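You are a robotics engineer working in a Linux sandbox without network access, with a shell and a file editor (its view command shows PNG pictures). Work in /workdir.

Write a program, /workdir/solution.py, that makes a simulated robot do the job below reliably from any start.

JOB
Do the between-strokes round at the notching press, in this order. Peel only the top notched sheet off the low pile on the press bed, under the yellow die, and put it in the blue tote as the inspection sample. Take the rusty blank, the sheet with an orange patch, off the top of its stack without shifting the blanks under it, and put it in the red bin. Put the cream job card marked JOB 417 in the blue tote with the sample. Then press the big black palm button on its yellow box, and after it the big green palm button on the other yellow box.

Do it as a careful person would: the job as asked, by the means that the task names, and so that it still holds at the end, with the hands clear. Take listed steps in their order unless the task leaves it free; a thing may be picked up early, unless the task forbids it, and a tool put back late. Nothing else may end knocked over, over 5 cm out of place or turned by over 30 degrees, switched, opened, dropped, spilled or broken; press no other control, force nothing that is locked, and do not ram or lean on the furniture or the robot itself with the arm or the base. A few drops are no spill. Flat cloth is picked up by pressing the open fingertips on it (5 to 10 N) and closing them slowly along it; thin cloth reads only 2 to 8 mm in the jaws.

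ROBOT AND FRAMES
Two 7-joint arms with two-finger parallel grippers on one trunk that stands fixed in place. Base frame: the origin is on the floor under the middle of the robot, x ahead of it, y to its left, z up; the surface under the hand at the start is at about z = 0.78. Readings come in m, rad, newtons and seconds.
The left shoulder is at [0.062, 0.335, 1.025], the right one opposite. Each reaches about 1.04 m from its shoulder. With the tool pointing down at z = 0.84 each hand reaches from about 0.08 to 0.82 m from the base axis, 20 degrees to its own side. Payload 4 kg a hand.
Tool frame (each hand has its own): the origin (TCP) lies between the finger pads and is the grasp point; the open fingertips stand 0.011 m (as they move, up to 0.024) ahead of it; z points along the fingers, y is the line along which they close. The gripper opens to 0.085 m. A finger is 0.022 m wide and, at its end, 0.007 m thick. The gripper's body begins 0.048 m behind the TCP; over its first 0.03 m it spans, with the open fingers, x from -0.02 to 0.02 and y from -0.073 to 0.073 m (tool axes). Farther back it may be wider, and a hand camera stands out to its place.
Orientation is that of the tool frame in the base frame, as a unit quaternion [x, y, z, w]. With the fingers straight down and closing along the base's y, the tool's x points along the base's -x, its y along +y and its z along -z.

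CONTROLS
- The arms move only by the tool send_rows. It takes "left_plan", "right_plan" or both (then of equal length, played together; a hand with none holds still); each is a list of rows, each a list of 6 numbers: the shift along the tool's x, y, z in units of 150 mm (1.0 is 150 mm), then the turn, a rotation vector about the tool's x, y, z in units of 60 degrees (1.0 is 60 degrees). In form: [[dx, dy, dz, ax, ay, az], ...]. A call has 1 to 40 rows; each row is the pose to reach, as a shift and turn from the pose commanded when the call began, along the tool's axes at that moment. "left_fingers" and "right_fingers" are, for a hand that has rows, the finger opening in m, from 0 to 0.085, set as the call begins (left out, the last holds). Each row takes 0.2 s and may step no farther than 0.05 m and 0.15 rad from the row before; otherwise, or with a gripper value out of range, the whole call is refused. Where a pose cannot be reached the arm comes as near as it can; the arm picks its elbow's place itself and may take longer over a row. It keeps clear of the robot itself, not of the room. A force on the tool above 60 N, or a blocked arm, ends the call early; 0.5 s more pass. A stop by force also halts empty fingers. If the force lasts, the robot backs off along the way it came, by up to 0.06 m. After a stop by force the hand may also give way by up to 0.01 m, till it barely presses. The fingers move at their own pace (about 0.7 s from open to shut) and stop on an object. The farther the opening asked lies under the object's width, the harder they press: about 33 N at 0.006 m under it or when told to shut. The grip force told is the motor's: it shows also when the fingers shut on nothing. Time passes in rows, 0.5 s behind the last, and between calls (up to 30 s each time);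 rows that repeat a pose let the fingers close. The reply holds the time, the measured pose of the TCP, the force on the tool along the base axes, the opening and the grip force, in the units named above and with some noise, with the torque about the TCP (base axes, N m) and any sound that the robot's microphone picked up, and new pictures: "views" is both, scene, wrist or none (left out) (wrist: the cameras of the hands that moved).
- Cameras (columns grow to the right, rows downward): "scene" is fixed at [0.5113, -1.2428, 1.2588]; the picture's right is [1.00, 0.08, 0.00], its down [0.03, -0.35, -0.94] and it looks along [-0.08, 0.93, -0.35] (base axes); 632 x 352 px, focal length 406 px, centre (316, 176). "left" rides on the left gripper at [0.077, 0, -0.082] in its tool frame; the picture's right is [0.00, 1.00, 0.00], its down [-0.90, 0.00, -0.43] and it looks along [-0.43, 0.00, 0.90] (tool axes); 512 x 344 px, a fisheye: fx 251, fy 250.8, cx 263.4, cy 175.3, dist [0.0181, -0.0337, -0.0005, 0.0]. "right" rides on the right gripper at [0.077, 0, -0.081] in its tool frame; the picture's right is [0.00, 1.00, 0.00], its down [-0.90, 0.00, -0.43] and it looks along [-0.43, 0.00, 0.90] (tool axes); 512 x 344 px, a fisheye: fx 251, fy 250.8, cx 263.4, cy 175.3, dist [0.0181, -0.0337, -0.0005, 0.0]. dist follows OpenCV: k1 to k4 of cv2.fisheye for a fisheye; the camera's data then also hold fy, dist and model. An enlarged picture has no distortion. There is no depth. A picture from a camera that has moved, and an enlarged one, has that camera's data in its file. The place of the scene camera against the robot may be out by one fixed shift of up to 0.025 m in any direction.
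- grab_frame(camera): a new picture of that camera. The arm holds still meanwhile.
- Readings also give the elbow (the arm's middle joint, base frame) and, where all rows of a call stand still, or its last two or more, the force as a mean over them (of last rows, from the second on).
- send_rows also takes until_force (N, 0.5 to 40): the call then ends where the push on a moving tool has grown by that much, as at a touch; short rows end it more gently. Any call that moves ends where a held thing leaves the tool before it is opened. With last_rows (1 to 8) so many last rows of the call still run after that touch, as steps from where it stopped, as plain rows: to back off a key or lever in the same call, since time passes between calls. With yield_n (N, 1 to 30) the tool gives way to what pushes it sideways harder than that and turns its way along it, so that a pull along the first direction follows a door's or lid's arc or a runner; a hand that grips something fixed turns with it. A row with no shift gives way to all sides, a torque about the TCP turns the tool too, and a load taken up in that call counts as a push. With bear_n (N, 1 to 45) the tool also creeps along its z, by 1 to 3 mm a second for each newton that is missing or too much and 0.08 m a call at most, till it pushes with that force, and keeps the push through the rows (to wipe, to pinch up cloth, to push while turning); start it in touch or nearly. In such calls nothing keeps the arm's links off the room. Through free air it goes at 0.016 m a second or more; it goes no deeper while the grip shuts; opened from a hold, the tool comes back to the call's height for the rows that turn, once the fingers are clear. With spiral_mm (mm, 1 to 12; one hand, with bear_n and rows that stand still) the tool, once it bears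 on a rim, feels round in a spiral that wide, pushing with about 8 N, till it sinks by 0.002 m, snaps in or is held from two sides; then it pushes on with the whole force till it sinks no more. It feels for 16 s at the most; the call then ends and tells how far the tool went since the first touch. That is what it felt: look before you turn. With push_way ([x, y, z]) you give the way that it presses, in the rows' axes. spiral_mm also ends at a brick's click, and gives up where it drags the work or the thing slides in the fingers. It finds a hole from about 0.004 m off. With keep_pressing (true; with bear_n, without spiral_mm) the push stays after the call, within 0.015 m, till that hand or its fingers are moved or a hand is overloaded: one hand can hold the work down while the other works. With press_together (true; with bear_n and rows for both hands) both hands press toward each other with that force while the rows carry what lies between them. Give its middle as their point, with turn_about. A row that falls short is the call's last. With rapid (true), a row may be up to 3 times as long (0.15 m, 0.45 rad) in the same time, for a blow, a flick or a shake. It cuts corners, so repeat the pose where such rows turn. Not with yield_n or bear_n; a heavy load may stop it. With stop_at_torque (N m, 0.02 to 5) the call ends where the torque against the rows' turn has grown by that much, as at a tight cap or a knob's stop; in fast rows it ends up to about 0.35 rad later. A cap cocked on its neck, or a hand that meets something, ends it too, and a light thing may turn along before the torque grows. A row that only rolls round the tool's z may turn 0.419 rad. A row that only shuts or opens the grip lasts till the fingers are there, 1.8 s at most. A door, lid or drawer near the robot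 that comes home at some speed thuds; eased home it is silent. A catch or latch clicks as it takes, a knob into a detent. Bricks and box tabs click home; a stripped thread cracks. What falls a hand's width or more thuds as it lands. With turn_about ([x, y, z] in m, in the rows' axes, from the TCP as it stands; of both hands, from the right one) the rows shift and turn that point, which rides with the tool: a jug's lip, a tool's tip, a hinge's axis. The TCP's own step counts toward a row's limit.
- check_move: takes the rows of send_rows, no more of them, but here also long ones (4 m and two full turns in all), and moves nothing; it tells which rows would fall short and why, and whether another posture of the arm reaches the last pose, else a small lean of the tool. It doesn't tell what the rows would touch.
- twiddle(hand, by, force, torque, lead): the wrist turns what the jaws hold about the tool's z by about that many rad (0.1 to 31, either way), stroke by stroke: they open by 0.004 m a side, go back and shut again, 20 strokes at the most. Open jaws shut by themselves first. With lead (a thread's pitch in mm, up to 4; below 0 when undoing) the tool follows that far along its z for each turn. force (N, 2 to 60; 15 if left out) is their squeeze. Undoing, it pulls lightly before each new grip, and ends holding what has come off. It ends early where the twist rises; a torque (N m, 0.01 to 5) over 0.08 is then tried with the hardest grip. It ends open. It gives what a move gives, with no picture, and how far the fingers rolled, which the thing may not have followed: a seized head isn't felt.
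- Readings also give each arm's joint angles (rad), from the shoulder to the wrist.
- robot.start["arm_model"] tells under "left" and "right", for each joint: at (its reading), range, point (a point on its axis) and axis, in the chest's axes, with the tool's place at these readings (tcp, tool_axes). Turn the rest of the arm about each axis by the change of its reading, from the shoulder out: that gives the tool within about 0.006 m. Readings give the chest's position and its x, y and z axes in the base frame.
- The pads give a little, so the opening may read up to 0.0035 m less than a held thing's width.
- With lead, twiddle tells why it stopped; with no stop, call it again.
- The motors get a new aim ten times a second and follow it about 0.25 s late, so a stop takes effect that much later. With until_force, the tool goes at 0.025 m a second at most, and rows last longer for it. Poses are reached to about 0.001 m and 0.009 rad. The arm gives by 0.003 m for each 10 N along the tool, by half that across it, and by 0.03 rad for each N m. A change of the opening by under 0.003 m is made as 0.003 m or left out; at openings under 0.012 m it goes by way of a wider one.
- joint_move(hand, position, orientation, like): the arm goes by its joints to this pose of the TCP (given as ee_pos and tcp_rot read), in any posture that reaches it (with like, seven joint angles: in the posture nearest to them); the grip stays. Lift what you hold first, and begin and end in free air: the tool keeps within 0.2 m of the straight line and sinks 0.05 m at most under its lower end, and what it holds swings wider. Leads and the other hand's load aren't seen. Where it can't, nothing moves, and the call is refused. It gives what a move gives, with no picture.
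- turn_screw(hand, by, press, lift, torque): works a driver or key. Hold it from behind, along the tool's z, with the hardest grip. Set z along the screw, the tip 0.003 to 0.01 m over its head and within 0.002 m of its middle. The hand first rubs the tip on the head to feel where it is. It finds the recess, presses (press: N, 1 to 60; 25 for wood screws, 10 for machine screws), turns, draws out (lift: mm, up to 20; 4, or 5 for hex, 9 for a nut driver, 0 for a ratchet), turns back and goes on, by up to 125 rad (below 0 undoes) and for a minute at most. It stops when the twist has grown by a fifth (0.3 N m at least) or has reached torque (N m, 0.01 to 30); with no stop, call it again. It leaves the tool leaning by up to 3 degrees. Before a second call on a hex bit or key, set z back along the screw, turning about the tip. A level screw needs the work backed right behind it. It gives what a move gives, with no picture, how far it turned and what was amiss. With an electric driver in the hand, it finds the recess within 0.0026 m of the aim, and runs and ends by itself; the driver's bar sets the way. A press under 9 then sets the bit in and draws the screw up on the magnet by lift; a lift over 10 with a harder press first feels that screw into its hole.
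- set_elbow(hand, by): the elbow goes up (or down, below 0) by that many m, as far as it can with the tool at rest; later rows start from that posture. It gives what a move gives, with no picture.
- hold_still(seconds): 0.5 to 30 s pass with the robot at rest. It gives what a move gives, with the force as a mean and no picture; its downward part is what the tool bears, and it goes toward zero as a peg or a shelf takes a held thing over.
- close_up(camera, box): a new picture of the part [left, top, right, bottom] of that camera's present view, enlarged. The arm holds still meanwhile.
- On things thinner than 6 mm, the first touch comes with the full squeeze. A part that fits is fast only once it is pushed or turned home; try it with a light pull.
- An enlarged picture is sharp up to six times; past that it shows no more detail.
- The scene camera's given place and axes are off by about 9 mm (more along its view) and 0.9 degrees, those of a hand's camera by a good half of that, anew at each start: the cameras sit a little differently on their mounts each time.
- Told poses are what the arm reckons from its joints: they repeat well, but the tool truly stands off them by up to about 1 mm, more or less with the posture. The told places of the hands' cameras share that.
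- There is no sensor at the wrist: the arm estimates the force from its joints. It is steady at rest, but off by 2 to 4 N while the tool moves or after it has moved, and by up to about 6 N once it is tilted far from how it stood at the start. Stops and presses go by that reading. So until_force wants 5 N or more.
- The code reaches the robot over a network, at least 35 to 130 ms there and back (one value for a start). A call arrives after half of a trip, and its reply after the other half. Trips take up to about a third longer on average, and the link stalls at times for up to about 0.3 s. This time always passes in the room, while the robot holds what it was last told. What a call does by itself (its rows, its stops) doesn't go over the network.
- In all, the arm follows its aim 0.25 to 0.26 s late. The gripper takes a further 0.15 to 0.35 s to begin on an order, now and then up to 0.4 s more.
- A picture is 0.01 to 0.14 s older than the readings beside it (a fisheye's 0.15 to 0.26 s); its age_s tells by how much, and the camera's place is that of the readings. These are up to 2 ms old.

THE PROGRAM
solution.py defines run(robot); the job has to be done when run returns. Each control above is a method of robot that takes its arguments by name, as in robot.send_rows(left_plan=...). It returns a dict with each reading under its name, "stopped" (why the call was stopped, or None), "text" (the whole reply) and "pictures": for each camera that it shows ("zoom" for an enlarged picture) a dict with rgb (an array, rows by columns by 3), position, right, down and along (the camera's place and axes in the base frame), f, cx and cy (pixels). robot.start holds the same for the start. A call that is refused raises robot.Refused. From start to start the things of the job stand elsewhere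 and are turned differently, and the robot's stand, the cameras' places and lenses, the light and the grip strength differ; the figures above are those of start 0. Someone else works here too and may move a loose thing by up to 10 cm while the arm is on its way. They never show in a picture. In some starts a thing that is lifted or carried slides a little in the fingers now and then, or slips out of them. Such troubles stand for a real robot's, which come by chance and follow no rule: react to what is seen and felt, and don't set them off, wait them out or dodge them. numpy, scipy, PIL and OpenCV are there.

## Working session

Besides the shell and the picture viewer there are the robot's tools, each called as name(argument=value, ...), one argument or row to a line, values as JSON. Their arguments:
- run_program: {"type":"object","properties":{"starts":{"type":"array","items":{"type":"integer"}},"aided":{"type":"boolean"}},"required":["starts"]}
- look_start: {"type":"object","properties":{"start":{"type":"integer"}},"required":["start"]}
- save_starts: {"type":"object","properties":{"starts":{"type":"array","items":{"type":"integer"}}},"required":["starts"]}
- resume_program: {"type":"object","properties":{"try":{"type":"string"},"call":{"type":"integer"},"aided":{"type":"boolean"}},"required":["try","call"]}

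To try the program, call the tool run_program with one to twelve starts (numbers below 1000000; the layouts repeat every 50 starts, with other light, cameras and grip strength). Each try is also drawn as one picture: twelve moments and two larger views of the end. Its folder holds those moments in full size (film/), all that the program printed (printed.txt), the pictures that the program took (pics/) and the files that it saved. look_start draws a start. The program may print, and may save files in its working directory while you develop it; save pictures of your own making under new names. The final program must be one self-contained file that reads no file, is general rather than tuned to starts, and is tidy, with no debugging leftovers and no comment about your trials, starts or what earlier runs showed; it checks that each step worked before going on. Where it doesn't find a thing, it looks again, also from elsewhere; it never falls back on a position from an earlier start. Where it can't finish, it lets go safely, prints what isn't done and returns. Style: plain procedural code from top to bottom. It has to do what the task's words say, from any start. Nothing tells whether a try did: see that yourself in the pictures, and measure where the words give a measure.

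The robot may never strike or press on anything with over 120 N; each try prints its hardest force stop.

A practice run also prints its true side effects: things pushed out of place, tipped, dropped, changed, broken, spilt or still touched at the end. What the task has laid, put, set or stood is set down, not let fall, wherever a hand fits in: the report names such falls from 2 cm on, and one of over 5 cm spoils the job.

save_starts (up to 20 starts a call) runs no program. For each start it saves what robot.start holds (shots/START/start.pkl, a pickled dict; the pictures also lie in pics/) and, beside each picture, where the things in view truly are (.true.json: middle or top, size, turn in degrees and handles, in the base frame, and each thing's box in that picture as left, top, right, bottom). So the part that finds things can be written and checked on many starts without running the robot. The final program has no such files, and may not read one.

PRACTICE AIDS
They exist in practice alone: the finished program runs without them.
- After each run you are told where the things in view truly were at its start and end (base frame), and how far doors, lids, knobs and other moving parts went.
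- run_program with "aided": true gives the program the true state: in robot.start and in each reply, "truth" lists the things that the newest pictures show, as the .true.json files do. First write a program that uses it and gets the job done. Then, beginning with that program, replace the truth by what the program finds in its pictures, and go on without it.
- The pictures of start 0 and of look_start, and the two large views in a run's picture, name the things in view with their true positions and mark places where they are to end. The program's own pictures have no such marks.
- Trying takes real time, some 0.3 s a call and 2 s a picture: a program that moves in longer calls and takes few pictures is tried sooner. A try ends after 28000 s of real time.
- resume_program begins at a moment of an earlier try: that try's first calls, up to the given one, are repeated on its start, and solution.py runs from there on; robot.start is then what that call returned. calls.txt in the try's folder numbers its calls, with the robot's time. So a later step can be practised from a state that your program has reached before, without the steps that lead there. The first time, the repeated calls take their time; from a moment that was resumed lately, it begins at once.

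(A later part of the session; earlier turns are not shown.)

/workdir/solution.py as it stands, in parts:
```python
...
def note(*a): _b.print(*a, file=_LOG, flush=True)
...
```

run_program(
  starts=[352,231],
  aided=true,
)

```text
start 352: the program ran to its end; ended at 409 s after 198 calls; force stops 0; side effects: none; picture: runs/079_start352/film.png
truly, at the start (base frame, m): notched sheet middle [0.819, -0.203, 0.787], turned -77.0 degrees; dispatch tote middle [0.374, -0.329, 0.84], turned 85.0 degrees; rusty blank middle [0.702, 0.234, 0.88], turned -90.0 degrees; reject bin middle [0.333, 0.248, 0.842], turned 3.0 degrees; job card middle [0.3, -0.071, 0.811], turned -90.0 degrees; black palm button middle [0.535, -0.02, 0.849], slid to -0.0 (shut 0.0, open 0.006); green palm button middle [0.535, -0.4, 0.849], slid to -0.0 (shut 0.0, open 0.006); counter reset button middle [0.515, 0.155, 0.852], slid to -0.0 (shut 0.0, open 0.005); mode selector middle [0.53, 0.25, 0.854], turned to 0.0 degrees (shut 0.0, open 60.0); sanding block middle [0.3, -0.071, 0.795], turned -90.0 degrees; stop button middle [0.52, 0.315, 0.852], slid to -0.0 (shut 0.0, open 0.005); start button middle [0.52, 0.365, 0.852], slid to -0.0 (shut 0.0, open 0.005)
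truly, at the end (base frame, m): notched sheet middle [0.394, -0.331, 0.784], turned -96.0 degrees; dispatch tote middle [0.374, -0.329, 0.84], turned 85.0 degrees; rusty blank middle [0.329, 0.25, 0.784], turned -88.0 degrees; reject bin middle [0.333, 0.248, 0.843], turned 3.0 degrees; job card middle [0.379, -0.271, 0.786], turned 175.0 degrees; black palm button middle [0.535, -0.02, 0.849], slid to -0.0 (shut 0.0, open 0.006); green palm button middle [0.535, -0.4, 0.849], slid to -0.0 (shut 0.0, open 0.006); big spanner middle [0.255, 0.674, 0.785], turned -88.0 degrees; marker pen middle [0.35, 0.65, 0.789], turned -82.0 degrees; shank nut middle [0.939, -0.249, 1.039], turned to 0.0 degrees (shut 0.0, open 360.0)
truly, parts that move: black palm button slides from 0 (shut) to 6 (open) mm: -0 at the start, -0 to 6 on the way, -0 at the end; green palm button slides from 0 (shut) to 6 (open) mm: -0 at the start, -0 to 6 on the way, -0 at the end; counter reset button slides from 0 (shut) to 5 (open) mm: -0 at the start, -0 to -0 on the way, -0 at the end; mode selector turns from 0 (shut) to 60 (open) degrees: 0 at the start, 0 to 0 on the way, 0 at the end; stop button slides from 0 (shut) to 5 (open) mm: -0 at the start, -0 to -0 on the way, -0 at the end; start button slides from 0 (shut) to 5 (open) mm: -0 at the start, -0 to -0 on the way, -0 at the end; emergency stop knob slides from 0 (shut) to 8 (open) mm: 0 at the start, 0 to 0 on the way, 0 at the end; mains isolator turns from 0 (shut) to 90 (open) degrees: 90 at the start, 90 to 90 on the way, 90 at the end
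The round is done.

start 231: the program ran to its end; ended at 404 s after 182 calls; force stops 0; side effects: none; picture: runs/079_start231/film.png
truly, at the start (base frame, m): notched sheet middle [0.819, -0.203, 0.787], turned -77.0 degrees; dispatch tote middle [0.372, -0.434, 0.84], turned 118.0 degrees; rusty blank middle [0.702, 0.234, 0.88], turned -90.0 degrees; reject bin middle [0.318, 0.215, 0.842], turned 96.0 degrees; job card middle [0.269, -0.14, 0.811], turned -90.0 degrees; black palm button middle [0.535, -0.02, 0.849], slid to -0.0 (shut 0.0, open 0.006); green palm button middle [0.535, -0.4, 0.849], slid to -0.0 (shut 0.0, open 0.006); counter reset button middle [0.515, 0.155, 0.852], slid to -0.0 (shut 0.0, open 0.005); mode selector middle [0.53, 0.25, 0.854], turned to 0.0 degrees (shut 0.0, open 60.0); sanding block middle [0.269, -0.14, 0.795], turned -90.0 degrees; stop button middle [0.52, 0.315, 0.852], slid to -0.0 (shut 0.0, open 0.005)
truly, at the end (base frame, m): notched sheet middle [0.384, -0.427, 0.784], turned -61.0 degrees; dispatch tote middle [0.372, -0.434, 0.84], turned 118.0 degrees; rusty blank middle [0.315, 0.218, 0.784], turned 5.0 degrees; reject bin middle [0.318, 0.215, 0.843], turned 96.0 degrees; job card middle [0.333, -0.455, 0.786], turned -61.0 degrees; black palm button middle [0.535, -0.02, 0.849], slid to -0.0 (shut 0.0, open 0.006); green palm button middle [0.535, -0.4, 0.849], slid to -0.0 (shut 0.0, open 0.006); big spanner middle [0.255, 0.674, 0.785], turned -88.0 degrees; marker pen middle [0.35, 0.65, 0.789], turned -82.0 degrees; shank nut middle [0.939, -0.249, 1.039], turned to 0.0 degrees (shut 0.0, open 360.0)
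truly, parts that move: black palm button slides from 0 (shut) to 6 (open) mm: -0 at the start, -0 to 6 on the way, -0 at the end; green palm button slides from 0 (shut) to 6 (open) mm: -0 at the start, -0 to 6 on the way, -0 at the end; counter reset button slides from 0 (shut) to 5 (open) mm: -0 at the start, -0 to -0 on the way, -0 at the end; mode selector turns from 0 (shut) to 60 (open) degrees: 0 at the start, 0 to 0 on the way, 0 at the end; stop button slides from 0 (shut) to 5 (open) mm: -0 at the start, -0 to -0 on the way, -0 at the end; start button slides from 0 (shut) to 5 (open) mm: -0 at the start, -0 to -0 on the way, -0 at the end; emergency stop knob slides from 0 (shut) to 8 (open) mm: 0 at the start, 0 to 0 on the way, 0 at the end; shank nut turns from 0 (shut) to 360 (open) degrees: 0 at the start, 0 to 0 on the way, 0 at the end
The round is done.
```

```bash
cd /workdir; ls; ls backup; cat dev/mk.sh; wc -l src/*; ls runs | tail -5
```

```text
backup
dev
log.txt
pics
runs
shots
solution.py
src
start0
tab.py
final_068.py
solution_044.py
src_044
src_049
src_054
src_055
src_056
src_059
src_061
src_066
src_068
#!/bin/bash
cd /workdir/src
case $1 in
 dev) cat p1.py p2a.py p2b.py p3.py shim.py $2 > ../solution.py;;
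 final) cat p1.py p2a.py p2b.py p3.py | grep -v '^ *note(' > ../solution.py;;
esac
  395 src/p1.py
   24 src/p2_truth.py
  137 src/p2a.py
  331 src/p2b.py
  515 src/p3.py
   41 src/shim.py
   25 src/t1.py
    7 src/t10.py
   30 src/t11.py
   17 src/t12.py
    6 src/t13.py
   22 src/t14.py
   10 src/t2.py
   21 src/t3.py
   27 src/t4.py
   38 src/t4x.py
   16 src/t5.py
   18 src/t6.py
   22 src/t7.py
   21 src/t8.py
   23 src/t9.py
 1746 total
078_start369
078_start375
078_start383
079_start231
079_start352
```

```bash
cd /workdir; cp -r src backup/src_079; dev/mk.sh final; cp solution.py backup/final_079.py; awk 'length>120' solution.py; grep -c "_sys\|note(\|truth\|open(" solution.py; python -c "import ast;ast.parse(open('solution.py').read())"; wc -l solution.py; sed -n 1,400p solution.py
```

```text
0
1366 solution.py
"""The between-strokes round at the notching press.

Each flat thing is slid part way off its support, pinched by its faces, tilted up
about its far edge and set down in its box. Then the two palm buttons are pressed.
Lengths are in metres and angles in degrees; a pose is (position, rotation matrix).
"""
import itertools

import cv2
import numpy as np
from scipy.optimize import least_squares, minimize
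from scipy.spatial.transform import Rotation

UP = np.array([0.0, 0.0, 1.0])
SIDE = {"left": 1, "right": -1}
NEAR, FAR, BOTH = (1, 0), (0, 1), (1, 1)
DIRECTIONS = np.array([np.cos(np.arange(72) * np.pi / 36), np.sin(np.arange(72) * np.pi / 36)])
BENCH = 0.78
TRAVEL_HEIGHT = 1.13
BUTTON_TOP = 0.857
BENCH_EDGE = 0.081  # the far one, along x from the black palm button
JAW_PLAY = 0.008

# The flat things. top: the height where it lies. edges: the headings to come from.
# standoff, lean, spread: the hand's distance from the edge, pitch and opening as it looks and slides.
# spot, press, slide, lag: where and how hard the fingertips bear, how far they draw it, and how far it lags.
# leeway: how far it may then lie to one side.
# depth, pitches, preload: reach of the pads over the edge, their slopes, their first push.
# hold: their reach as it is carried.
# thickest: the most that one alone reads in the jaws. least: the poorest fit that counts as found.
STEEL = dict(size=(0.185, 0.12), edges=(0,), standoff=0.076, lean=55, spread=0.085, spot=-0.003, press=7,
             lag=0.003, leeway=0.008, depth=0.033, pitches=(37, 40, 43, 46, 49), preload=0.009,
             hold=0.033, thickest=0.0012)
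SHEET = dict(STEEL, name="notched sheet", top=0.787, spot=-0.005, slide=0.045, hands=("right", "left"), least=0.3)
BLANK = dict(STEEL, name="rusty blank", top=0.8805, slide=0.040, hands=("left",), least=0.48)
CARD = dict(name="job card", size=(0.127, 0.076), top=0.812, edges=(0, 90, 180, 270), hands=("right", "left"),
            standoff=0.047, lean=70, spread=0.03, spot=0.008, press=5, slide=0.017, lag=0, leeway=0.008,
            depth=0.021, pitches=(46, 50), preload=0.002, hold=0.035, thickest=0.005,
            colour="white", bottom=0.81, foot=(0.127, 0.076), rounding=0.002, least=0.75)

# The boxes: outer size at the top and at the foot, corner radius, and inner mouth and floor.
TOTE = dict(name="blue tote", colour="blue", top=0.90, bottom=BENCH, size=(0.299, 0.199), foot=(0.275, 0.175),
            rounding=0.018, least=0.45, mouth=(0.272, 0.173), floor=(0.27, 0.166))
BIN = dict(name="red bin", colour="red", top=0.905, bottom=BENCH, size=(0.235, 0.15), foot=(0.225, 0.14),
           rounding=0.004, least=0.5, mouth=(0.22, 0.141), floor=(0.22, 0.136))
BUTTON_BOX = dict(name="button box", colour="yellow", top=0.835, bottom=BENCH, size=(0.075, 0.075),
                  foot=(0.075, 0.075), rounding=0.006, least=0.5)
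CORK = dict(name="cork block", colour="tan", top=0.81, bottom=BENCH, size=(0.11, 0.062), foot=(0.11, 0.062),
            rounding=0.002, least=0.55)

# Fixed furniture to keep off, as x and y spans from the black palm button and a z span.
FURNITURE = [
    ((-0.05, 0.05), (0.14, 0.50), (BENCH, 0.84)),    # control box
    ((-0.032, -0.008), (0.163, 0.187), (0.84, 0.857)),  # reset button
    ((-0.023, 0.013), (0.252, 0.288), (0.84, 0.871)),  # mode selector
    ((-0.03, 0.0), (0.32, 0.40), (0.84, 0.857)),     # stop and start buttons
    ((-0.025, 0.025), (0.425, 0.475), (0.84, 0.885)),  # emergency stop
    ((-0.15, -0.06), (-0.91, -0.81), (BENCH, 0.88)),  # mains isolator
    ((0.331, 0.8), (-0.45, 0.05), (0.877, 1.7)),     # die and ram
    ((0.22, 0.8), (-0.7, -0.35), (1.2, 2.0)),        # flywheel
    ((-0.05, 0.09), (0.8, 0.96), (BENCH, 1.05)),     # bottle
]
# The robot's own arm columns and mast, in the base frame.
COLUMNS = [((0.0, 0.12), (0.27, 0.39), (0.7, 1.1)), ((0.0, 0.12), (-0.39, -0.27), (0.7, 1.1)),
           ((-0.10, -0.02), (-0.04, 0.04), (0.7, 1.6))]

# Where a hand looks over the bench from: x, y to its own side, z, heading and pitch.
OUTLOOKS = [(0.47, 0.22, 1.17, 0, 62), (0.44, 0.52, 1.17, 0, 72), (0.32, 0.05, 1.17, 0, 80),
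            (0.32, 0.32, 1.17, 0, 80), (0.32, 0.60, 1.17, 0, 80), (0.42, 0.30, 1.14, 90, 80),
            (0.42, 0.42, 1.14, -80, 80), (0.34, 0.40, 1.20, 0, 60)]

state = {}   # the robot, its last reply and the hand cameras' mounts
places = {}  # name -> (position, heading of the long side) as last seen


# ---------------------------------------------------------------- geometry

def heading(angle):
    return np.array([np.cos(np.radians(angle)), np.sin(np.radians(angle)), 0.0 * angle])


def turned(axis, angle):
    return Rotation.from_rotvec(np.multiply(axis, np.radians(angle))).as_matrix()


def tilted(angle, tilt):
    """Axes (ahead, left, normal) of a plane that slopes down towards a heading."""
    return turned(UP, angle) @ turned([0, 1, 0], tilt)


def camera_up(angle, pitch):
    """Tool rotation that points along a heading, pitched down, with the camera on top."""
    return tilted(angle, pitch) @ np.array([[0, 0, 1], [0, -1, 0], [1, 0, 0]])


def tip_ahead(opening):
    """How far the fingertips stand ahead of the TCP at this opening."""
    return np.sqrt(0.0575 ** 2 - (opening / 2 - 0.0056) ** 2) - 0.033


def raised(pose, height):
    return pose[0] + height * UP, pose[1]


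def between(start, stops, step, turn):
    """Poses from start through the stops, at most step (m) and turn (rad) apart."""
    poses = []
    for (p, a), (q, b) in zip([start] + stops, stops):
        twist = Rotation.from_matrix(a.T @ b).as_rotvec()
        count = int(np.ceil(max(np.linalg.norm(q - p) / step, np.linalg.norm(twist) / turn, 1)))
        for share in np.arange(1, count + 1) / count:
            poses.append((p + (q - p) * share, a @ Rotation.from_rotvec(twist * share).as_matrix()))
    return poses


# ---------------------------------------------------------------- clearance

def hand_balls(opening):
    """Spheres (x, y, z, radius) in the tool frame that cover the hand and wrist."""
    tip, bend = tip_ahead(opening), 0.8 * (1 - opening / 0.085)
    link = np.array([opening / 2 + 0.0245, tip - 0.051])
    knuckle = np.array([0.0306 + 0.0315 * np.cos(bend) + 0.0038 * np.sin(bend),
                        -0.0835 + 0.0315 * np.sin(bend) - 0.0038 * np.cos(bend)])
    balls = [(0, 0, z, 0.04) for z in (-0.09, -0.115, -0.14)]
    balls += [(0, 0, z, 0.047) for z in (-0.18, -0.22, -0.26, -0.31)]
    balls += [(0.082, 0, -0.088, 0.024), (-0.048, 0, -0.09, 0.026),
              (0.06, 0.027, -0.152, 0.024), (0.06, -0.027, -0.152, 0.024)]
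    for sx, sy in itertools.product((-1, 1), repeat=2):
        balls += [(sx * 0.007, sy * (opening / 2 + 0.004), tip - back, 0.004) for back in (0.004, 0.018, 0.033)]
        balls += [(sx * 0.011, sy * y, z, 0.009) for y, z in (link, (link + knuckle) / 2, knuckle)]
    return np.array(balls)


def obstacles(target):
    """Blocks (origin, heading, spans) for the furniture, buttons and box walls found so far."""
    blocks = [(np.zeros(3), 0, spans) for spans in COLUMNS]
    if "black" in places:
        bench = [((-0.32, BENCH_EDGE), (-1.2, 1.0), (0.70, BENCH))] * (target != "bench")
        blocks += [(places["black"][0] * [1, 1, 0], 0, spans) for spans in FURNITURE + bench]
    for colour in {"black", "green"} & set(places) - {target}:
        blocks.append((places[colour][0] * [1, 1, 0], 0, ((-0.04, 0.04), (-0.04, 0.04), (BENCH, BUTTON_TOP))))
        blocks.append((places[colour][0] * [1, 1, 0], 0, ((-0.02, 0.02), (-0.055, 0.055), (BENCH, BENCH + 0.015))))
    if CORK["name"] in places:
        at, angle = places[CORK["name"]]
        blocks.append((at * [1, 1, 0], angle, [(-side / 2, side / 2) for side in CORK["size"]] + [(BENCH, at[2])]))
    for box in (TOTE, BIN):
        if box["name"] in places:
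            at, angle = places[box["name"]]
            (a, b), (c, d) = np.divide(box["mouth"], 2), np.divide(box["size"], 2)
            walls = [((a, c), (-d, d)), ((-c, -a), (-d, d)), ((-c, c), (b, d)), ((-c, c), (-d, -b))]
            blocks += [(at * [1, 1, 0], angle, wall + ((BENCH, box["top"]),)) for wall in walls]
    return blocks


def swept_gap(balls, poses, target=None):
    """Smallest gap between spheres that ride through these poses and any obstacle but the target."""
    points = np.array([p + balls[:, :3] @ rotation.T for p, rotation in poses])
    gap = 1.0
    for origin, angle, spans in obstacles(target):
        low, high = np.transpose(spans)
        local = (points - origin) @ turned(UP, angle)
        outside = np.maximum(low - local, local - high)
        distance = np.linalg.norm(np.maximum(outside, 0), axis=2) + np.minimum(outside.max(axis=2), 0)
        gap = min(gap, (distance - balls[:, 3]).min())
    return gap


def clearance(poses, opening, loaded=False, target=None):
    """Smallest gap between the hand at these poses, loaded or not, and any obstacle but its target."""
    return swept_gap(np.vstack([hand_balls(opening)] + [(0, 0, 0.04, 0.13)] * loaded), poses, target)


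def crowding(gap):
    """Cost of passing an obstacle this closely."""
    return np.inf if gap < 0.003 else 100 * max(0.012 - gap, 0)


# ---------------------------------------------------------------- arm model

def forward(hand, joints):
    """Tool positions and rotations, joint points and joint axes for a batch of postures."""
    model = state["robot"].start["arm_model"][hand]
    rotation = np.tile(np.eye(3), (len(joints), 1, 1))
    shift = np.tile(state["robot"].start["chest position"], (len(joints), 1))
    points, axes = [], []
    for i, (axis, point) in enumerate(zip(np.array(model["axis"]), np.array(model["point"]))):
        points.append(rotation @ point + shift)
        axes.append(rotation @ axis)
        step = Rotation.from_rotvec(np.outer(joints[:, i] - model["at"][i], axis)).as_matrix()
        shift = shift + np.einsum("nij,nj->ni", rotation, point - step @ point)
        rotation = rotation @ step
    return (rotation @ model["tcp"] + shift, rotation @ np.transpose(model["tool_axes"]),
            np.stack(points, 1), np.stack(axes, 1))


def joint_limits(hand):
    return np.transpose(state["robot"].start["arm_model"][hand]["range"])


def inverse(hand, joints, pose, rounds):
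    """Damped least squares from a batch of postures to a pose; also tells which arrived."""
    for _ in range(rounds):
        tcp, rotation, points, axes = forward(hand, joints)
        twist = Rotation.from_matrix(pose[1] @ rotation.transpose(0, 2, 1)).as_rotvec()
        error = np.hstack([pose[0] - tcp, 0.3 * twist])
        rates = np.concatenate([np.cross(axes, tcp[:, None] - points), 0.3 * axes], axis=2)
        step = rates @ np.linalg.solve(rates.transpose(0, 2, 1) @ rates + 1e-3 * np.eye(6), error[..., None])
        step = step[..., 0] / np.maximum(1, 2 * np.abs(step).max(axis=1))
        joints = np.clip(joints + step, *joint_limits(hand))
    return joints, np.linalg.norm(error, axis=1) < 0.002


def strain(hand, joints):
    """Cost of postures near joint limits, twisted, with a straight wrist or a low or inward elbow."""
    low, high = joint_limits(hand)
    room = np.minimum(joints - low, high - joints) * [1, 1, 1, 2, 1, 1, 1]
    elbow = forward(hand, joints)[2][:, 3]
    return (10 * (np.maximum(0.5 - room, 0) ** 2).sum(axis=1) + 2 * np.maximum(0.4 - np.abs(joints[:, 5]), 0)
            + 10 * np.maximum(1.27 - elbow[:, 2], 0) + 5 * np.maximum(0.2 - SIDE[hand] * elbow[:, 1], 0)
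            + 10 * np.maximum(-0.05 - elbow[:, 0], 0) + 0.8 * joints[:, 2] ** 2)


def postures(hand, poses):
    """(cost, joints) at the first pose from which the other poses can be followed, cheapest first."""
    now = np.array(state["reply"][hand + "_joint angles"])
    seeds = np.random.default_rng(0).uniform([-1.5, 0, -1, 0.6, -1, 0.5, -3], [1.5, 1, 1, 2, 1, 1.8, 3], (50, 7))
    first, arrived = inverse(hand, np.vstack([now, seeds]), poses[0], 25)
    first = joints = first[arrived]
    if not len(first):
        return []
    cost = strain(hand, first) + 1.5 * (first[:, 5] < 0)
    for stop in between(poses[0], poses[1:], 0.08, 0.35):
        joints, arrived = inverse(hand, joints, stop, 4)
        cost = np.where(arrived, np.maximum(cost, strain(hand, joints)), np.inf)
    cost += 0.1 * np.linalg.norm(first - now, axis=1)
    return [(cost[i], first[i]) for i in np.argsort(cost) if np.isfinite(cost[i])]


# ---------------------------------------------------------------- motion

def call(control, **arguments):
    """Use a control; readings that its reply lacks are kept from the one before."""
    state["reply"] = {**state["reply"], **getattr(state["robot"], control)(**arguments)}
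    return state["reply"]


def tool(hand):
    reply = state["reply"]
    return np.array(reply[hand + "_ee_pos"]), Rotation.from_quat(reply[hand + "_tcp_rot"]).as_matrix()


def opening(hand):
    return state["reply"][hand + "_width"]


def holding(hand):
    return 0.0003 < opening(hand) < 0.005


def as_rows(start, poses):
    origin, axes = start
    return [np.r_[axes.T @ (p - origin) / 0.15,
                  Rotation.from_matrix(axes.T @ rotation).as_rotvec(degrees=True) / 60].tolist()
            for p, rotation in poses]


def send(hand, stops, step=0.035, settle=1, fingers=None, start=None, **options):
    """Send rows through the stops; start is the commanded pose if the arm is held off it.

    Returns why the robot stopped early, or None.
    """
    start = start or tool(hand)
    poses = between(start, stops, step, 0.11) + [stops[-1]] * settle
    if fingers is not None:
        options[hand + "_fingers"] = float(fingers)
    while poses:
        batch, poses = poses[:26], poses[26:]
        stopped = call("send_rows", **{hand + "_plan": as_rows(start, batch)}, **options)["stopped"]
        if stopped:
            return stopped
        start = batch[-1]
    return None


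def move(hand, stops, **options):
    """Move through free air and make sure of arriving."""
    empty = not holding(hand)
    stopped = send(hand, stops, **options)
    if empty and "left the tool" in (stopped or ""):  # what had slipped still leant on the fingers
        stopped = send(hand, stops, **options)
    if not stopped and np.linalg.norm(tool(hand)[0] - stops[-1][0]) > 0.0015:
        stopped = send(hand, stops[-1:])
    if stopped or np.linalg.norm(tool(hand)[0] - stops[-1][0]) > 0.006:
        raise RuntimeError(f"the {hand} hand did not arrive ({stopped or 'out of reach'})")


def lower(hand, pose, above, below):
    """Go down slowly until a touch near the pose, or to so far below it; tells the height over the pose."""
    for _ in range(3):
        send(hand, [raised(pose, -below)], step=0.002, settle=0, until_force=5)
        height = tool(hand)[0][2] - pose[0][2]
        if height < above:
            return height
    raise RuntimeError(f"the {hand} hand met something on its way down")


def touch(hand, pose, above, below):
    """Go down to a touch that must come near the pose; tells the height over the pose."""
    height = lower(hand, pose, above, below + 0.008)
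    if height < -below:
        raise RuntimeError(f"the {hand} hand felt no touch where it should")
    return height


def pose_of(hand, joints):
    tcp, rotation, _, _ = forward(hand, joints[None])
    return tcp[0], rotation[0]


def joints_to(hand, joints, halvings=3):
    """Go to a posture; a move that the robot refuses is made in halves."""
    at, rotation = pose_of(hand, joints)
    try:
        stopped = call("joint_move", hand=hand, position=at.tolist(), like=joints.tolist(),
                       orientation=Rotation.from_matrix(rotation).as_quat().tolist())["stopped"]
    except state["robot"].Refused as refusal:
        if not halvings:
            raise RuntimeError(f"the {hand} arm's move was refused ({refusal})") from None
        joints_to(hand, (joints + state["reply"][hand + "_joint angles"]) / 2, halvings - 1)
        joints_to(hand, joints, halvings - 1)
    else:
        if stopped:
            raise RuntimeError(f"the {hand} arm was stopped on its way ({stopped})")


def can_swing(hand, start, end):
    """Whether the hand stays high and clear on the straight way between two postures."""
    tcp, rotation, _, _ = forward(hand, np.linspace(start, end, 20)[1:])
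    return (tcp[:, 2].min() > 1.05 and rotation[:, 2, 2].max() < 0.2
            and clearance(list(zip(tcp, rotation)), 0.085, holding(hand)) > 0.02)


def route(hand, poses):
    """Postures, if any, that lead to the first pose and suit the others; the fewest if the hand is loaded.

    Where the straight way is blocked, the wrist is turned over at the resting place.
    """
    now = np.array(state["reply"][hand + "_joint angles"])
    rest = postures(hand, [rest_pose(hand)])[0][1]
    ways = [(cost + count * (1.5 if holding(hand) else 0.2), [now, *stops, goal])
            for (cost, goal), count in itertools.product(postures(hand, poses), range(4))
            for stops in itertools.combinations([np.r_[rest[:4], now[4:]], rest, np.r_[rest[:4], goal[4:]]], count)]
    for _, way in sorted(ways, key=lambda way: way[0]):
        if all(can_swing(hand, start, end) for start, end in zip(way, way[1:])):
            return way[1:]
    return []


def travel(hand, poses):
    """Rise, and go by the joints to the first pose, in a posture that suits the others as well."""
    rise(hand)
    way = route(hand, poses)
    if not way:
        raise RuntimeError(f"the {hand} arm found no way to its work")
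    for joints in way:
        joints_to(hand, joints)


def rest_pose(hand):
    return np.array([0.25, 0.66 * SIDE[hand], 1.18]), camera_up(60 * SIDE[hand], 80)


def overhead(hand, pose):
    """The pose at travelling height, over the bench and leaning as the arm finds easy."""
    at = np.array([min(pose[0][0], 0.45 if holding(hand) else 0.55), pose[0][1], TRAVEL_HEIGHT])
    easy = 0.8 * (at - [0.06, 0.33 * SIDE[hand], TRAVEL_HEIGHT]) - UP
    return at, Rotation.align_vectors([easy], [pose[1][:, 2]])[0].as_matrix() @ pose[1]


def rise(hand, back=0):
    """Take the hand up to travelling height: first clear of its work, then over the bench."""
    now = tool(hand)
    if now[0][2] < TRAVEL_HEIGHT - 0.02:
        clear = now[0] + back + 0.05 * UP, now[1]
        high = raised(clear, np.clip(TRAVEL_HEIGHT - clear[0][2], 0, 0.11))
        move(hand, [raised(now, 0.02), clear, high, overhead(hand, high)])


def use_only(hand):
    """Put the other arm to rest."""
    other = "left" if hand == "right" else "right"
    if np.linalg.norm(tool(other)[0] - rest_pose(other)[0]) > 0.03:
        travel(other, [rest_pose(other)])


# ---------------------------------------------------------------- cameras

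def project(view, points):
    """Pixels of base-frame points in a hand camera's fisheye picture."""
    x, y, z = np.moveaxis((points - view["at"]) @ view["axes"], -1, 0)
```

```bash
cd /workdir; sed -n 400,860p solution.py
```

```text
    x, y, z = np.moveaxis((points - view["at"]) @ view["axes"], -1, 0)
    radius = np.hypot(x, y) + 1e-9
    angle = np.minimum(np.arctan2(radius, z), 1.4)
    scale = angle * np.polyval([*view["dist"][::-1], 1], angle ** 2) / radius
    return np.stack([view["cx"] + view["f"] * x * scale, view["cy"] + view["fy"] * y * scale], -1) - 0.5


def on_level(view, pixels, height):
    """Points where the rays through these pixels meet a level plane."""
    offset = (pixels + 0.5 - [view["cx"], view["cy"]]) / [view["f"], view["fy"]]
    angle = bent = np.linalg.norm(offset, axis=-1, keepdims=True) + 1e-9
    for _ in range(8):
        angle = bent / np.polyval([*view["dist"][::-1], 1], angle ** 2)
    rays = np.concatenate([offset / bent * np.sin(angle), np.cos(angle)], -1) @ view["axes"].T
    return view["at"] + rays * (height - view["at"][2]) / np.minimum(rays[..., 2:], -0.05)


def sample(view, image, points):
    """Values of an image at a two-dimensional array of base-frame points."""
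    return cv2.remap(image, project(view, points).astype(np.float32), None, cv2.INTER_LINEAR)


def remounted(view, mount):
    """The view with its camera shifted and turned on its mount."""
    at, axes = view["told"]
    return dict(view, at=at + axes @ mount[:3], axes=axes @ Rotation.from_rotvec(mount[3:]).as_matrix())


def white_balanced(rgb):
    """The picture without its colour cast, judged by its grayish pixels."""
    grayish = rgb[(np.ptp(rgb, axis=2) < 0.3 * rgb.max(axis=2)) & (rgb.min(axis=2) > 30) & (rgb.max(axis=2) < 245)]
    cast = np.median(grayish / grayish.mean(axis=1, keepdims=True), axis=0) if len(grayish) else 1
    return np.minimum(rgb / cast, 255)


def as_view(hand, picture):
    """A picture with its camera's place, and a mask of what the lens and the fingers leave clear."""
    told = np.array(picture["position"]), np.column_stack([picture[axis] for axis in ("right", "down", "along")])
    view = remounted(dict(picture, told=told), state["mounts"][hand])
    view["raw"] = np.asarray(picture["rgb"], np.float32)
    view["rgb"] = white_balanced(view["raw"])
    clear = np.zeros(view["rgb"].shape[:2], np.uint8)
    cv2.circle(clear, (round(view["cx"]), round(view["cy"])), round(0.98 * view["f"]), 1, -1)
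    at, rotation = tool(hand)
    for *ball, radius in hand_balls(opening(hand))[11:]:
        centre = at + rotation @ ball
        size = view["f"] * (radius + 0.005) / np.linalg.norm(centre - view["at"])
        cv2.circle(clear, project(view, centre).round().astype(int), round(size), 0, -1)
    view["clear"] = cv2.erode(clear, np.ones((5, 5)), borderValue=0).astype(np.float32)
    return view


def look(hand):
    call("hold_still", seconds=0.5)
    return as_view(hand, call("grab_frame", camera=hand)["pictures"][hand])


def level_grid(centre, angle, size, step):
    """Points of a level rectangle; rows run along the heading, columns to its left."""
    along, across = [np.arange(-side / 2, side / 2, step) for side in size]
    return centre + along[:, None, None] * heading(angle) + across[None, :, None] * heading(angle + 90)


def summit(before, peak, after):
    """Where a parabola through three neighbouring values peaks, in steps from the middle one."""
    return np.clip(0.5 * (before - after) / min(before - 2 * peak + after, -1e-9), -1, 1)


# ---------------------------------------------------------------- calibrating the hand cameras

def bench_grid(hand):
    return level_grid(np.array([0.42, 0.35 * SIDE[hand], BENCH]), 0, (0.6, 1.1), 0.0015)


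def bench_pattern(view, grid):
    """The mottling of the bare bench at these points, and where it can be seen."""
    rgb = sample(view, view["rgb"], grid)
    gray = np.log(rgb.mean(axis=2) + 8)
    bare = (rgb.max(axis=2) < 170) & (np.ptp(rgb, axis=2) < 0.25 * rgb.max(axis=2) + 10)
    bare &= (sample(view, view["clear"], grid) > 0.99) & (np.linalg.norm(grid - view["at"], axis=2) < 0.62)
    bare = cv2.erode(bare.astype(np.float32), np.ones((9, 9)))
    smooth = cv2.GaussianBlur(gray * bare, (0, 0), 6) / (cv2.GaussianBlur(bare, (0, 0), 6) + 1e-6)
    return np.clip(cv2.GaussianBlur(gray, (0, 0), 1) - smooth, -0.1, 0.1) * bare, bare


def bare_spot(hand, views):
    """The middle of the widest stretch of bare bench on this hand's side."""
    grid = bench_grid(hand)
    bare = cv2.GaussianBlur(np.max([bench_pattern(view, grid)[1] for view in views], axis=0)
                            * (np.abs(grid[..., 0] - 0.43) < 0.16), (0, 0), 50)
    handy = (np.abs(grid[..., 0] - 0.43) < 0.03) & (np.abs(grid[..., 1] * SIDE[hand] - 0.42) < 0.28)
    return grid.reshape(-1, 3)[np.argmax(bare * handy)]


def bench_matches(views, grid):
    """For each pair of views, the pairs of pixels at which both show the same spot of the bench."""
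    half, reach = 16, 12
    edge, matches = half + reach, []
    patterns = [(view, *bench_pattern(view, grid)) for view in views]
    for (one, first, first_bare), (other, second, second_bare) in itertools.combinations(patterns, 2):
        shared = cv2.blur(first_bare * second_bare, (2 * half, 2 * half)) > 0.75
        spots = []
        for i, j in np.argwhere(shared[edge:-edge:16, edge:-edge:16]) * 16 + edge:
            score = cv2.matchTemplate(second[i - edge:i + edge + 1, j - edge:j + edge + 1],
                                      first[i - half:i + half + 1, j - half:j + half + 1], cv2.TM_CCOEFF_NORMED)
            a, b = np.unravel_index(score.argmax(), score.shape)
            if score[a, b] > 0.55 and 0 < min(a, b) and max(a, b) < 2 * reach:
                shift = [a - reach + summit(*score[a - 1:a + 2, b]), b - reach + summit(*score[a, b - 1:b + 2]), 0]
                spots.append([grid[i, j], grid[i, j] + 0.0015 * np.array(shift)])
        spots = np.reshape(spots, (-1, 2, 3))
        matches.append((one, project(one, spots[:, 0]), other, project(other, spots[:, 1])))
    return matches


def calibrate(hand, views):
    """Find the camera's true seat, with which its views of the bench agree; tells at how many spots they do."""
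    mount = state["mounts"][hand]
    for tolerances in ((0.004, 0.001), (0.0007,)):
        matches = bench_matches([remounted(view, mount) for view in views], bench_grid(hand))

        def gaps(trial):
            apart = [on_level(remounted(one, trial), first, BENCH) - on_level(remounted(other, trial), second, BENCH)
                     for one, first, other, second in matches]
            return np.r_[np.concatenate(apart)[:, :2].ravel(), trial * [0.1, 0.1, 0.1, 0.05, 0.05, 0.05]]

        for tolerance in tolerances:
            fit = least_squares(gaps, mount, loss="cauchy", f_scale=tolerance, x_scale=0.005, ftol=1e-5)
            mount = fit.x
    state["mounts"][hand] = mount
    return np.sum(np.hypot(*fit.fun[:-6].reshape(-1, 2).T) < 0.001)


# ---------------------------------------------------------------- recognising things

def coloured(rgb, colour):
    red, green, blue = np.moveaxis(rgb, -1, 0)
    if colour == "blue":
        return blue > np.maximum(1.17 * red, 1.1 * green) + 6
    if colour == "red":
        return (red > 1.45 * green + 8) & (green < 1.35 * blue + 8)
    if colour == "yellow":
        return (np.minimum(red, green) > 1.17 * blue + 8) & (red > 0.9 * green) & (red < 1.35 * green + 5)
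    if colour == "tan":
        return (red > 1.13 * blue + 8) & (green > 0.65 * red)
    if colour == "green":
        return green > np.maximum(1.1 * red, blue) + 5
    if colour == "orange":
        return (red > np.maximum(green, blue) + 14) & (blue > 0.5 * red) & (red > 110)
    neutral = np.ptp(rgb, axis=-1) < 0.22 * rgb.max(axis=-1) + 8
    if colour == "black":
        return neutral & (green < red + 10) & (green < 200)
    return neutral & (green > {"white": 150, "pale": 90}[colour])


def patches(view, colour):
    """Outlines, in pixels, of the picture's patches of one colour."""
    mask = (coloured(cv2.GaussianBlur(view["rgb"], (0, 0), 0.7), colour) * view["clear"]).astype(np.uint8)
    return [line[:, 0] for line in cv2.findContours(mask, cv2.RETR_EXTERNAL, cv2.CHAIN_APPROX_NONE)[0]
            if cv2.contourArea(line) > 40]


def extents(view, block, pose):
    """How far the block's colour reaches, at least and at most, in each direction on the level of its top."""
    corners = np.array([[1, 1], [1, -1], [-1, -1], [-1, 1]]) / 2
    axes = turned(UP, pose[2])[:2, :2].T
    top, foot = [pose[:2] + corners * np.subtract(block[part], 2 * block["rounding"]) @ axes
                 for part in ("size", "foot")]
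    eye = view["at"]
    foot = eye[:2] + (foot - eye[:2]) * (eye[2] - block["top"]) / (eye[2] - block["bottom"])
    whole = np.vstack([top, foot])
    return [(points @ DIRECTIONS).max(axis=0) + block["rounding"]
            for points in (whole if block is BUTTON_BOX else top, whole)]


def fit_block(view, block, pose, points, true_edge, own):
    """(quality, centre of the top, heading) of the block whose silhouette fits the outline points.

    Silhouettes are compared by how far they reach in each direction. Directions in which the
    outline is cut off by the fingers or the picture's border do not count, shaded sides only half.
    """
    for margin in (0.02, 0.008, 0):
        if not own.any():
            return 0, None, None
        reach = points[own] @ DIRECTIONS
        seen, counts = reach.max(axis=0), true_edge[own][reach.argmax(axis=0)]
        fit = least_squares(lambda trial: (np.clip(seen, *extents(view, block, trial)) - seen) * counts, pose,
                            loss="cauchy", f_scale=0.003, x_scale=[0.01, 0.01, 5], max_nfev=20)
        pose = fit.x
        top, whole = extents(view, block, pose)
        own = (points @ DIRECTIONS - whole).max(axis=1) < margin
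    merit = np.where(whole - top < 0.005, 2, 1.5) * np.exp(-(fit.fun / 0.005) ** 2) - 1
    return np.mean(counts * merit), np.r_[pose[:2], block["top"]], pose[2]


def blocks_in(view, block):
    """The best fit of the block to each patch of its colour that is about its size and on the bench."""
    lines = patches(view, block["colour"])
    pixels = np.concatenate(lines + [np.zeros((0, 2), int)])
    patch = np.repeat(np.arange(len(lines)), [len(line) for line in lines])
    points = on_level(view, pixels, block["top"])[:, :2]
    true_edge = cv2.erode(view["clear"], np.ones((5, 5)))[pixels[:, 1], pixels[:, 0]] > 0
    farthest = places["black"][0][0] + 0.03 if "black" in places else 0.75
    fits = []
    for i in range(len(lines)):
        centre, sides, angle = cv2.minAreaRect(points[patch == i].astype(np.float32))
        share = np.prod(sides) / np.prod(block["size"])
        if 0.15 < centre[0] < farthest and abs(centre[1]) < 1 and (0.05 if block is CORK else 0.3) < share < 3:
            fits.append(max((fit_block(view, block, np.array([*centre, angle + turn]), points, true_edge, patch == i)
                             for turn in (0, 45, 90, 135)), key=lambda fit: fit[0]))
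    return [fit for fit in fits if fit[0] > 0]


def edge_contrasts(view, centre, angle, size, reach):
    """Contrast along the near, far, right and left edge of a bright rectangle, for each shift in mm."""
    grid = level_grid(centre, angle, np.add(size, 2 * reach), 0.001)
    gray = cv2.GaussianBlur(sample(view, view["rgb"].mean(axis=2), grid), (0, 0), 1)
    along, across = np.gradient(gray) * (sample(view, view["clear"], grid) > 0.99)
    (n, m), span = np.round(np.multiply(size, 1000)).astype(int), round(2000 * reach) - 1
    edges = [(along, (m - 16, 1), 0, m // 2), (-along, (m - 16, 1), n, m // 2),
             (across, (1, n - 16), n // 2, 0), (-across, (1, n - 16), n // 2, m)]
    return np.array([cv2.blur(np.sign(slope) * np.sqrt(np.abs(slope)), window)[i:i + span, j:j + span]
                     for slope, window, i, j in edges])


def fit_edges(view, centre, angle, size, weights, reach, turns):
    """(contrast of each edge, centre, heading) of the bright rectangle that fits best near a place."""
    best = (-np.inf,)
    for turn in turns:
        contrasts = edge_contrasts(view, centre, angle + turn, size, reach)
        score = np.tensordot(weights, contrasts, 1)
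        i, j = np.add(np.unravel_index(score[1:-1, 1:-1].argmax(), score[1:-1, 1:-1].shape), 1)
        if score[i, j] > best[0]:
            shift = 0.001 * np.array([i + summit(*score[i - 1:i + 2, j]), j + summit(*score[i, j - 1:j + 2])]) - reach
            best = score[i, j], contrasts[:, i, j], centre + turned(UP, angle + turn)[:, :2] @ shift, angle + turn
    return best[1:]


def dome_colour(view, at):
    """The colour of the palm button on the yellow box at this place, if it is green or black."""
    rgb = sample(view, view["rgb"], level_grid(at * [1, 1, 0] + 0.853 * UP, 0, (0.02, 0.02), 0.002))
    return next((colour for colour in ("green", "black") if coloured(rgb, colour).mean() > 0.7), None)


def in_glare(view, at):
    """Whether the picture is so bright about this place that rust would hardly show."""
    return np.median(sample(view, view["raw"], level_grid(at, 0, (0.06, 0.06), 0.004))) > 240


def blanks_in(view):
    """(quality, centre, heading) of each steel sheet at the stack's height that has an orange patch.

    Where glare hides the patch, the stack behind the control box is known by its outline alone.
    """
    spots, fits = [], []
    for line in patches(view, "orange"):
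        patch = on_level(view, line, BLANK["top"])
        ring = patch.mean(axis=0) + 0.045 * heading(np.arange(0, 360, 10)).T
        if (0.02 < np.ptp(patch, axis=0).max() < 0.08
                and coloured(sample(view, view["rgb"], ring[None]), "pale").mean() > 0.85):
            spots.append(patch.mean(axis=0))
    if "black" in places:
        behind = places["black"][0] * [1, 1, 0] + [0.17, 0.25, BLANK["top"]]
        spots += [behind] if in_glare(view, behind) else []
    for spot in spots:
        if np.linalg.norm(spot - view["at"]) < 0.7:
            contrasts, at, angle = fit_edges(view, spot, 0, BLANK["size"][::-1], (1, 1, 1, 1), 0.03, range(-90, 90, 3))
            fits.append((contrasts.mean() / 6, at, angle + 90))
    return fits


def piles_in(view):
    """(quality, centre, heading) of the top sheet on the press bed, which lies beyond the two buttons."""
    if not {"black", "green"} <= set(places):
        return []
    bed = (places["black"][0] + places["green"][0]) / 2 * [1, 1, 0] + [0.28, 0, SHEET["top"]]
    if np.linalg.norm(bed - view["at"]) > 0.8:
        return []
    # The lower sheets fan out towards the robot, so the top one lies at the far end of the pile's outline.
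    size = np.add(SHEET["size"][::-1], (0.014, 0.005))
    contrasts, at, angle = fit_edges(view, bed, 0, size, (1, 1, 1, 1), 0.05, range(-30, 31, 2))
    return [(contrasts.mean() / 4, at + 0.007 * heading(angle), angle + 90)]


def strays_in(view, flat):
    """(quality, centre, heading) of the flat if it lies on the stretch of bench below the camera."""
    middle = np.array([places["black"][0][0] - 0.12, view["at"][1], flat["top"]])
    contrasts, at, angle = fit_edges(view, middle, 0, flat["size"], (1, 1, 1, 1), 0.21, range(-90, 90, 3))
    return [(np.sort(contrasts)[:3].mean() / 4, at, angle)]


def fits_in(view, thing):
    if thing is SHEET:
        return piles_in(view)
    if thing is BLANK:
        return blanks_in(view)
    return strays_in(view, thing) if "fallen" in thing else blocks_in(view, thing)


def remember(name, at, angle):
    """Note a thing's place, with its heading on the same half turn as before."""
    before = places.get(name, (at, angle))[1]
    places[name] = at, before + (angle - before + 90) % 180 - 90


def locate(views, things):
    """Note the places of those of the things that the views show well; returns their names."""
    found = set()
    for thing in things:
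        best = {}
        for view in views:
            for quality, at, angle in fits_in(view, thing):
                name = dome_colour(view, at) if thing is BUTTON_BOX else thing["name"]
                if name and quality > best.get(name, (thing["least"],))[0]:
                    best[name] = quality, at, angle
        for name, (_, at, angle) in best.items():
            remember(name, at, angle)
        found |= set(best)
    return found


def masked(view, at, angle, size):
    """The view without what a level rectangle covers."""
    outline = project(view, level_grid(at, angle, size, 0.002)).reshape(-1, 2).astype(np.int32)
    return dict(view, clear=cv2.fillConvexPoly(view["clear"].copy(), cv2.convexHull(outline), 0))


def find_flat(view, flat, angle, ends, reach=0.035, turn=12):
    """Measure the flat closely about where it is expected, by its sides and its near or far end or both."""
    at, angle, length, width = facing(flat, angle)
    contrasts, at, found = fit_edges(view, at, angle, (length, width), (*ends, 0.5, 0.5), reach,
                                     range(-turn, turn + 1))
    if np.max(ends * contrasts[:2]) < 2.2 or contrasts[2:].max() < 1:
        return False
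    remember(flat["name"], at, places[flat["name"]][1] + found - angle)
    return True


def find_at_home(view, flat, angle):
    """Measure the flat where it lies squarely on its support; of a sheet only the far end is surely its own."""
    found = locate([view], [TOTE, BIN] + [SHEET] * (flat is SHEET))
    return find_flat(view, flat, angle, NEAR if flat is CARD else FAR, 0.015 if flat["name"] in found else 0.035)


def find_by_rust(view, home, angle):
    """Measure the blank around its rust patch, first by what juts out beyond the outline of its stack."""
    name, grid = BLANK["name"], level_grid(home - 0.02 * heading(angle), angle, (0.15, 0.17), 0.002)
    raw = cv2.GaussianBlur(sample(view, view["raw"], grid), (0, 0), 1)
    tint = raw[..., 0] - raw[..., 2]
    patch = grid[(raw[..., 0] > 110) & (tint > np.median(tint) + 16)]
    if len(patch) < 20:
        return False
    rust, beyond = np.median(patch, axis=0), masked(view, home, angle, np.add(BLANK["size"][::-1], 0.012))
    for part, ends, turn in ((beyond, BOTH, 90), (view, NEAR, 12), (view, FAR, 12)):
        remember(name, rust, angle + 90)
        if find_flat(part, BLANK, angle, ends, 0.016, turn):
            along, across, _ = np.abs((rust - places[name][0]) @ turned(UP, places[name][1]))
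            if along < 0.018 and across < 0.009:
                return True
    return False


def find_astray(view, flat, grip):
    """Measure the flat where it lies out of place on its support."""
    name, home, angle = flat["name"], grip["home"], grip["angle"]
    if flat is BLANK and not in_glare(view, home):
        return find_by_rust(view, home, angle)
    if flat is SHEET or flat is BLANK:
        # If it was carried off, an edge no farther out than those of its pile belongs to another sheet.
        remember(name, home - 0.03 * heading(angle), angle + 90)
        return find_flat(view, flat, angle, NEAR) and (not grip.get("carried off")
                                                       or np.linalg.norm(places[name][0] - home) > 0.02)
    contrasts, *place = fit_edges(view, home, 0, flat["size"], (1, 1, 1, 1), 0.07, range(-90, 90, 3))
    remember(name, *place)
    return np.sort(contrasts)[1] > 2.5 and find_flat(view, flat, angle, BOTH, 0.015)


def follow_cork(view, grip):
    """Take the card's home from its light block, which may have shifted, if enough of that shows beside the card."""
    at, angle = places[CARD["name"]]
    for quality, centre, side in blocks_in(masked(view, at, angle, np.add(CARD["size"], 0.006)), CORK):
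        if quality > 0.3 and np.linalg.norm(centre - at) < 0.06:
            grip["home"] = np.r_[centre[:2], CARD["top"]]
            grip["angle"] += (side - grip["angle"] + 45) % 90 - 45


def lies_in(view, flat, box):
    """Whether the view shows the flat in the box.

    It is told from glare by its sharp outline, and the card from the sheet by its print or its tinted edge.
    """
    at, angle = places[box["name"]]
    grid = level_grid(at * [1, 1, 0] + (BENCH + 0.005) * UP, angle, box["floor"], 0.002)
    rgb, near = cv2.GaussianBlur(sample(view, view["rgb"], grid), (0, 0), 1.5), np.ones((5, 5))
    clear = sample(view, view["clear"], grid) > 0.99
    pale = (coloured(rgb, "pale") & clear).astype(np.uint8)
    outline = (pale > cv2.erode(pale, None)) & (cv2.erode(clear.astype(np.uint8), near) > 0)
    if not outline.any() or np.median(cv2.morphologyEx(rgb.min(axis=2), cv2.MORPH_GRADIENT, near)[outline]) < 32:
        return False
    if flat is CARD:
        raw = sample(view, view["raw"], grid)
        ink = cv2.morphologyEx(raw.mean(axis=2), cv2.MORPH_BLACKHAT, near)
        edge = cv2.morphologyEx(cv2.GaussianBlur(raw[..., 0] - raw[..., 2], (0, 0), 1), cv2.MORPH_GRADIENT, near)
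        inner, innermost = [cv2.erode(pale, near, iterations=count, borderValue=0) > 0 for count in (2, 3)]
        return np.sum(ink[inner] > 25) > 20 or np.sum(edge[innermost] > 10) > 100
    return cv2.erode(pale, near).sum() * 0.002 ** 2 > 0.18 * np.prod(flat["size"])


# ---------------------------------------------------------------- looking around

def look_from(hand, outlook):
    """The view from there, or from where the hand is if it finds no way there."""
    x, y, z, angle, pitch = outlook
    rise(hand)
    for joints in route(hand, [(np.array([x, y * SIDE[hand], z]), camera_up(angle * SIDE[hand], pitch))]):
        joints_to(hand, joints)
    return look(hand)


def search(name, thing, hands):
    """Look from one place after another, first near where it last was, until a view shows the thing; returns that."""
    tries = list(itertools.product(hands, OUTLOOKS))
    if name in places:
        x, y, _ = places[name][0]
        nearby = [(hand, (np.clip(x - 0.05, 0.28, 0.55), y * SIDE[hand], 1.17, 0, 80)) for hand in hands]
        tries = [(hand, outlook) for hand, outlook in nearby if outlook[1] > -0.2][:1] + tries
    for hand, outlook in tries:
        use_only(hand)
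        view = look_from(hand, outlook)
        if name in locate([view], [thing]):
            return view
    raise RuntimeError(f"the {name} {'palm button ' * (thing is BUTTON_BOX)}was not found")


def survey():
    """Calibrate both hand cameras over a bare spot of the bench, and find everything."""
    views = {hand: [as_view(hand, state["robot"].start["pictures"][hand])] for hand in SIDE}
    for hand in SIDE:
        send(hand, [tool(hand)], fingers=0.016)
        views[hand] += [look_from(hand, outlook) for outlook in OUTLOOKS[:2]]
        spot = bare_spot(hand, views[hand])
        places[hand + " spot"] = spot, 90
        poses = [(spot + height * UP, camera_up(angle, 90))
                 for height, angle in ((0.35, 80), (0.17, 80), (0.17, 0), (0.17, -80), (0.35, -80))]
        travel(hand, poses)
        for pose in poses:
            move(hand, [pose])
            views[hand].append(look(hand))
        travel(hand, [rest_pose(hand)])
        if calibrate(hand, views[hand]) < 40:
            print(f"The {hand} camera could be calibrated only roughly.")
    views = [remounted(view, state["mounts"][hand]) for hand in SIDE for view in views[hand]]
    for name, thing in (("black", BUTTON_BOX), ("green", BUTTON_BOX),
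                        *((thing["name"], thing) for thing in (TOTE, BIN, CARD, BLANK, SHEET))):
        if name not in places and name not in locate(views, [thing]):
            search(name, thing, SIDE)


# ---------------------------------------------------------------- taking a flat thing

def facing(flat, angle):
    """The flat's centre, its own heading nearest to angle, and its size along and across that."""
```

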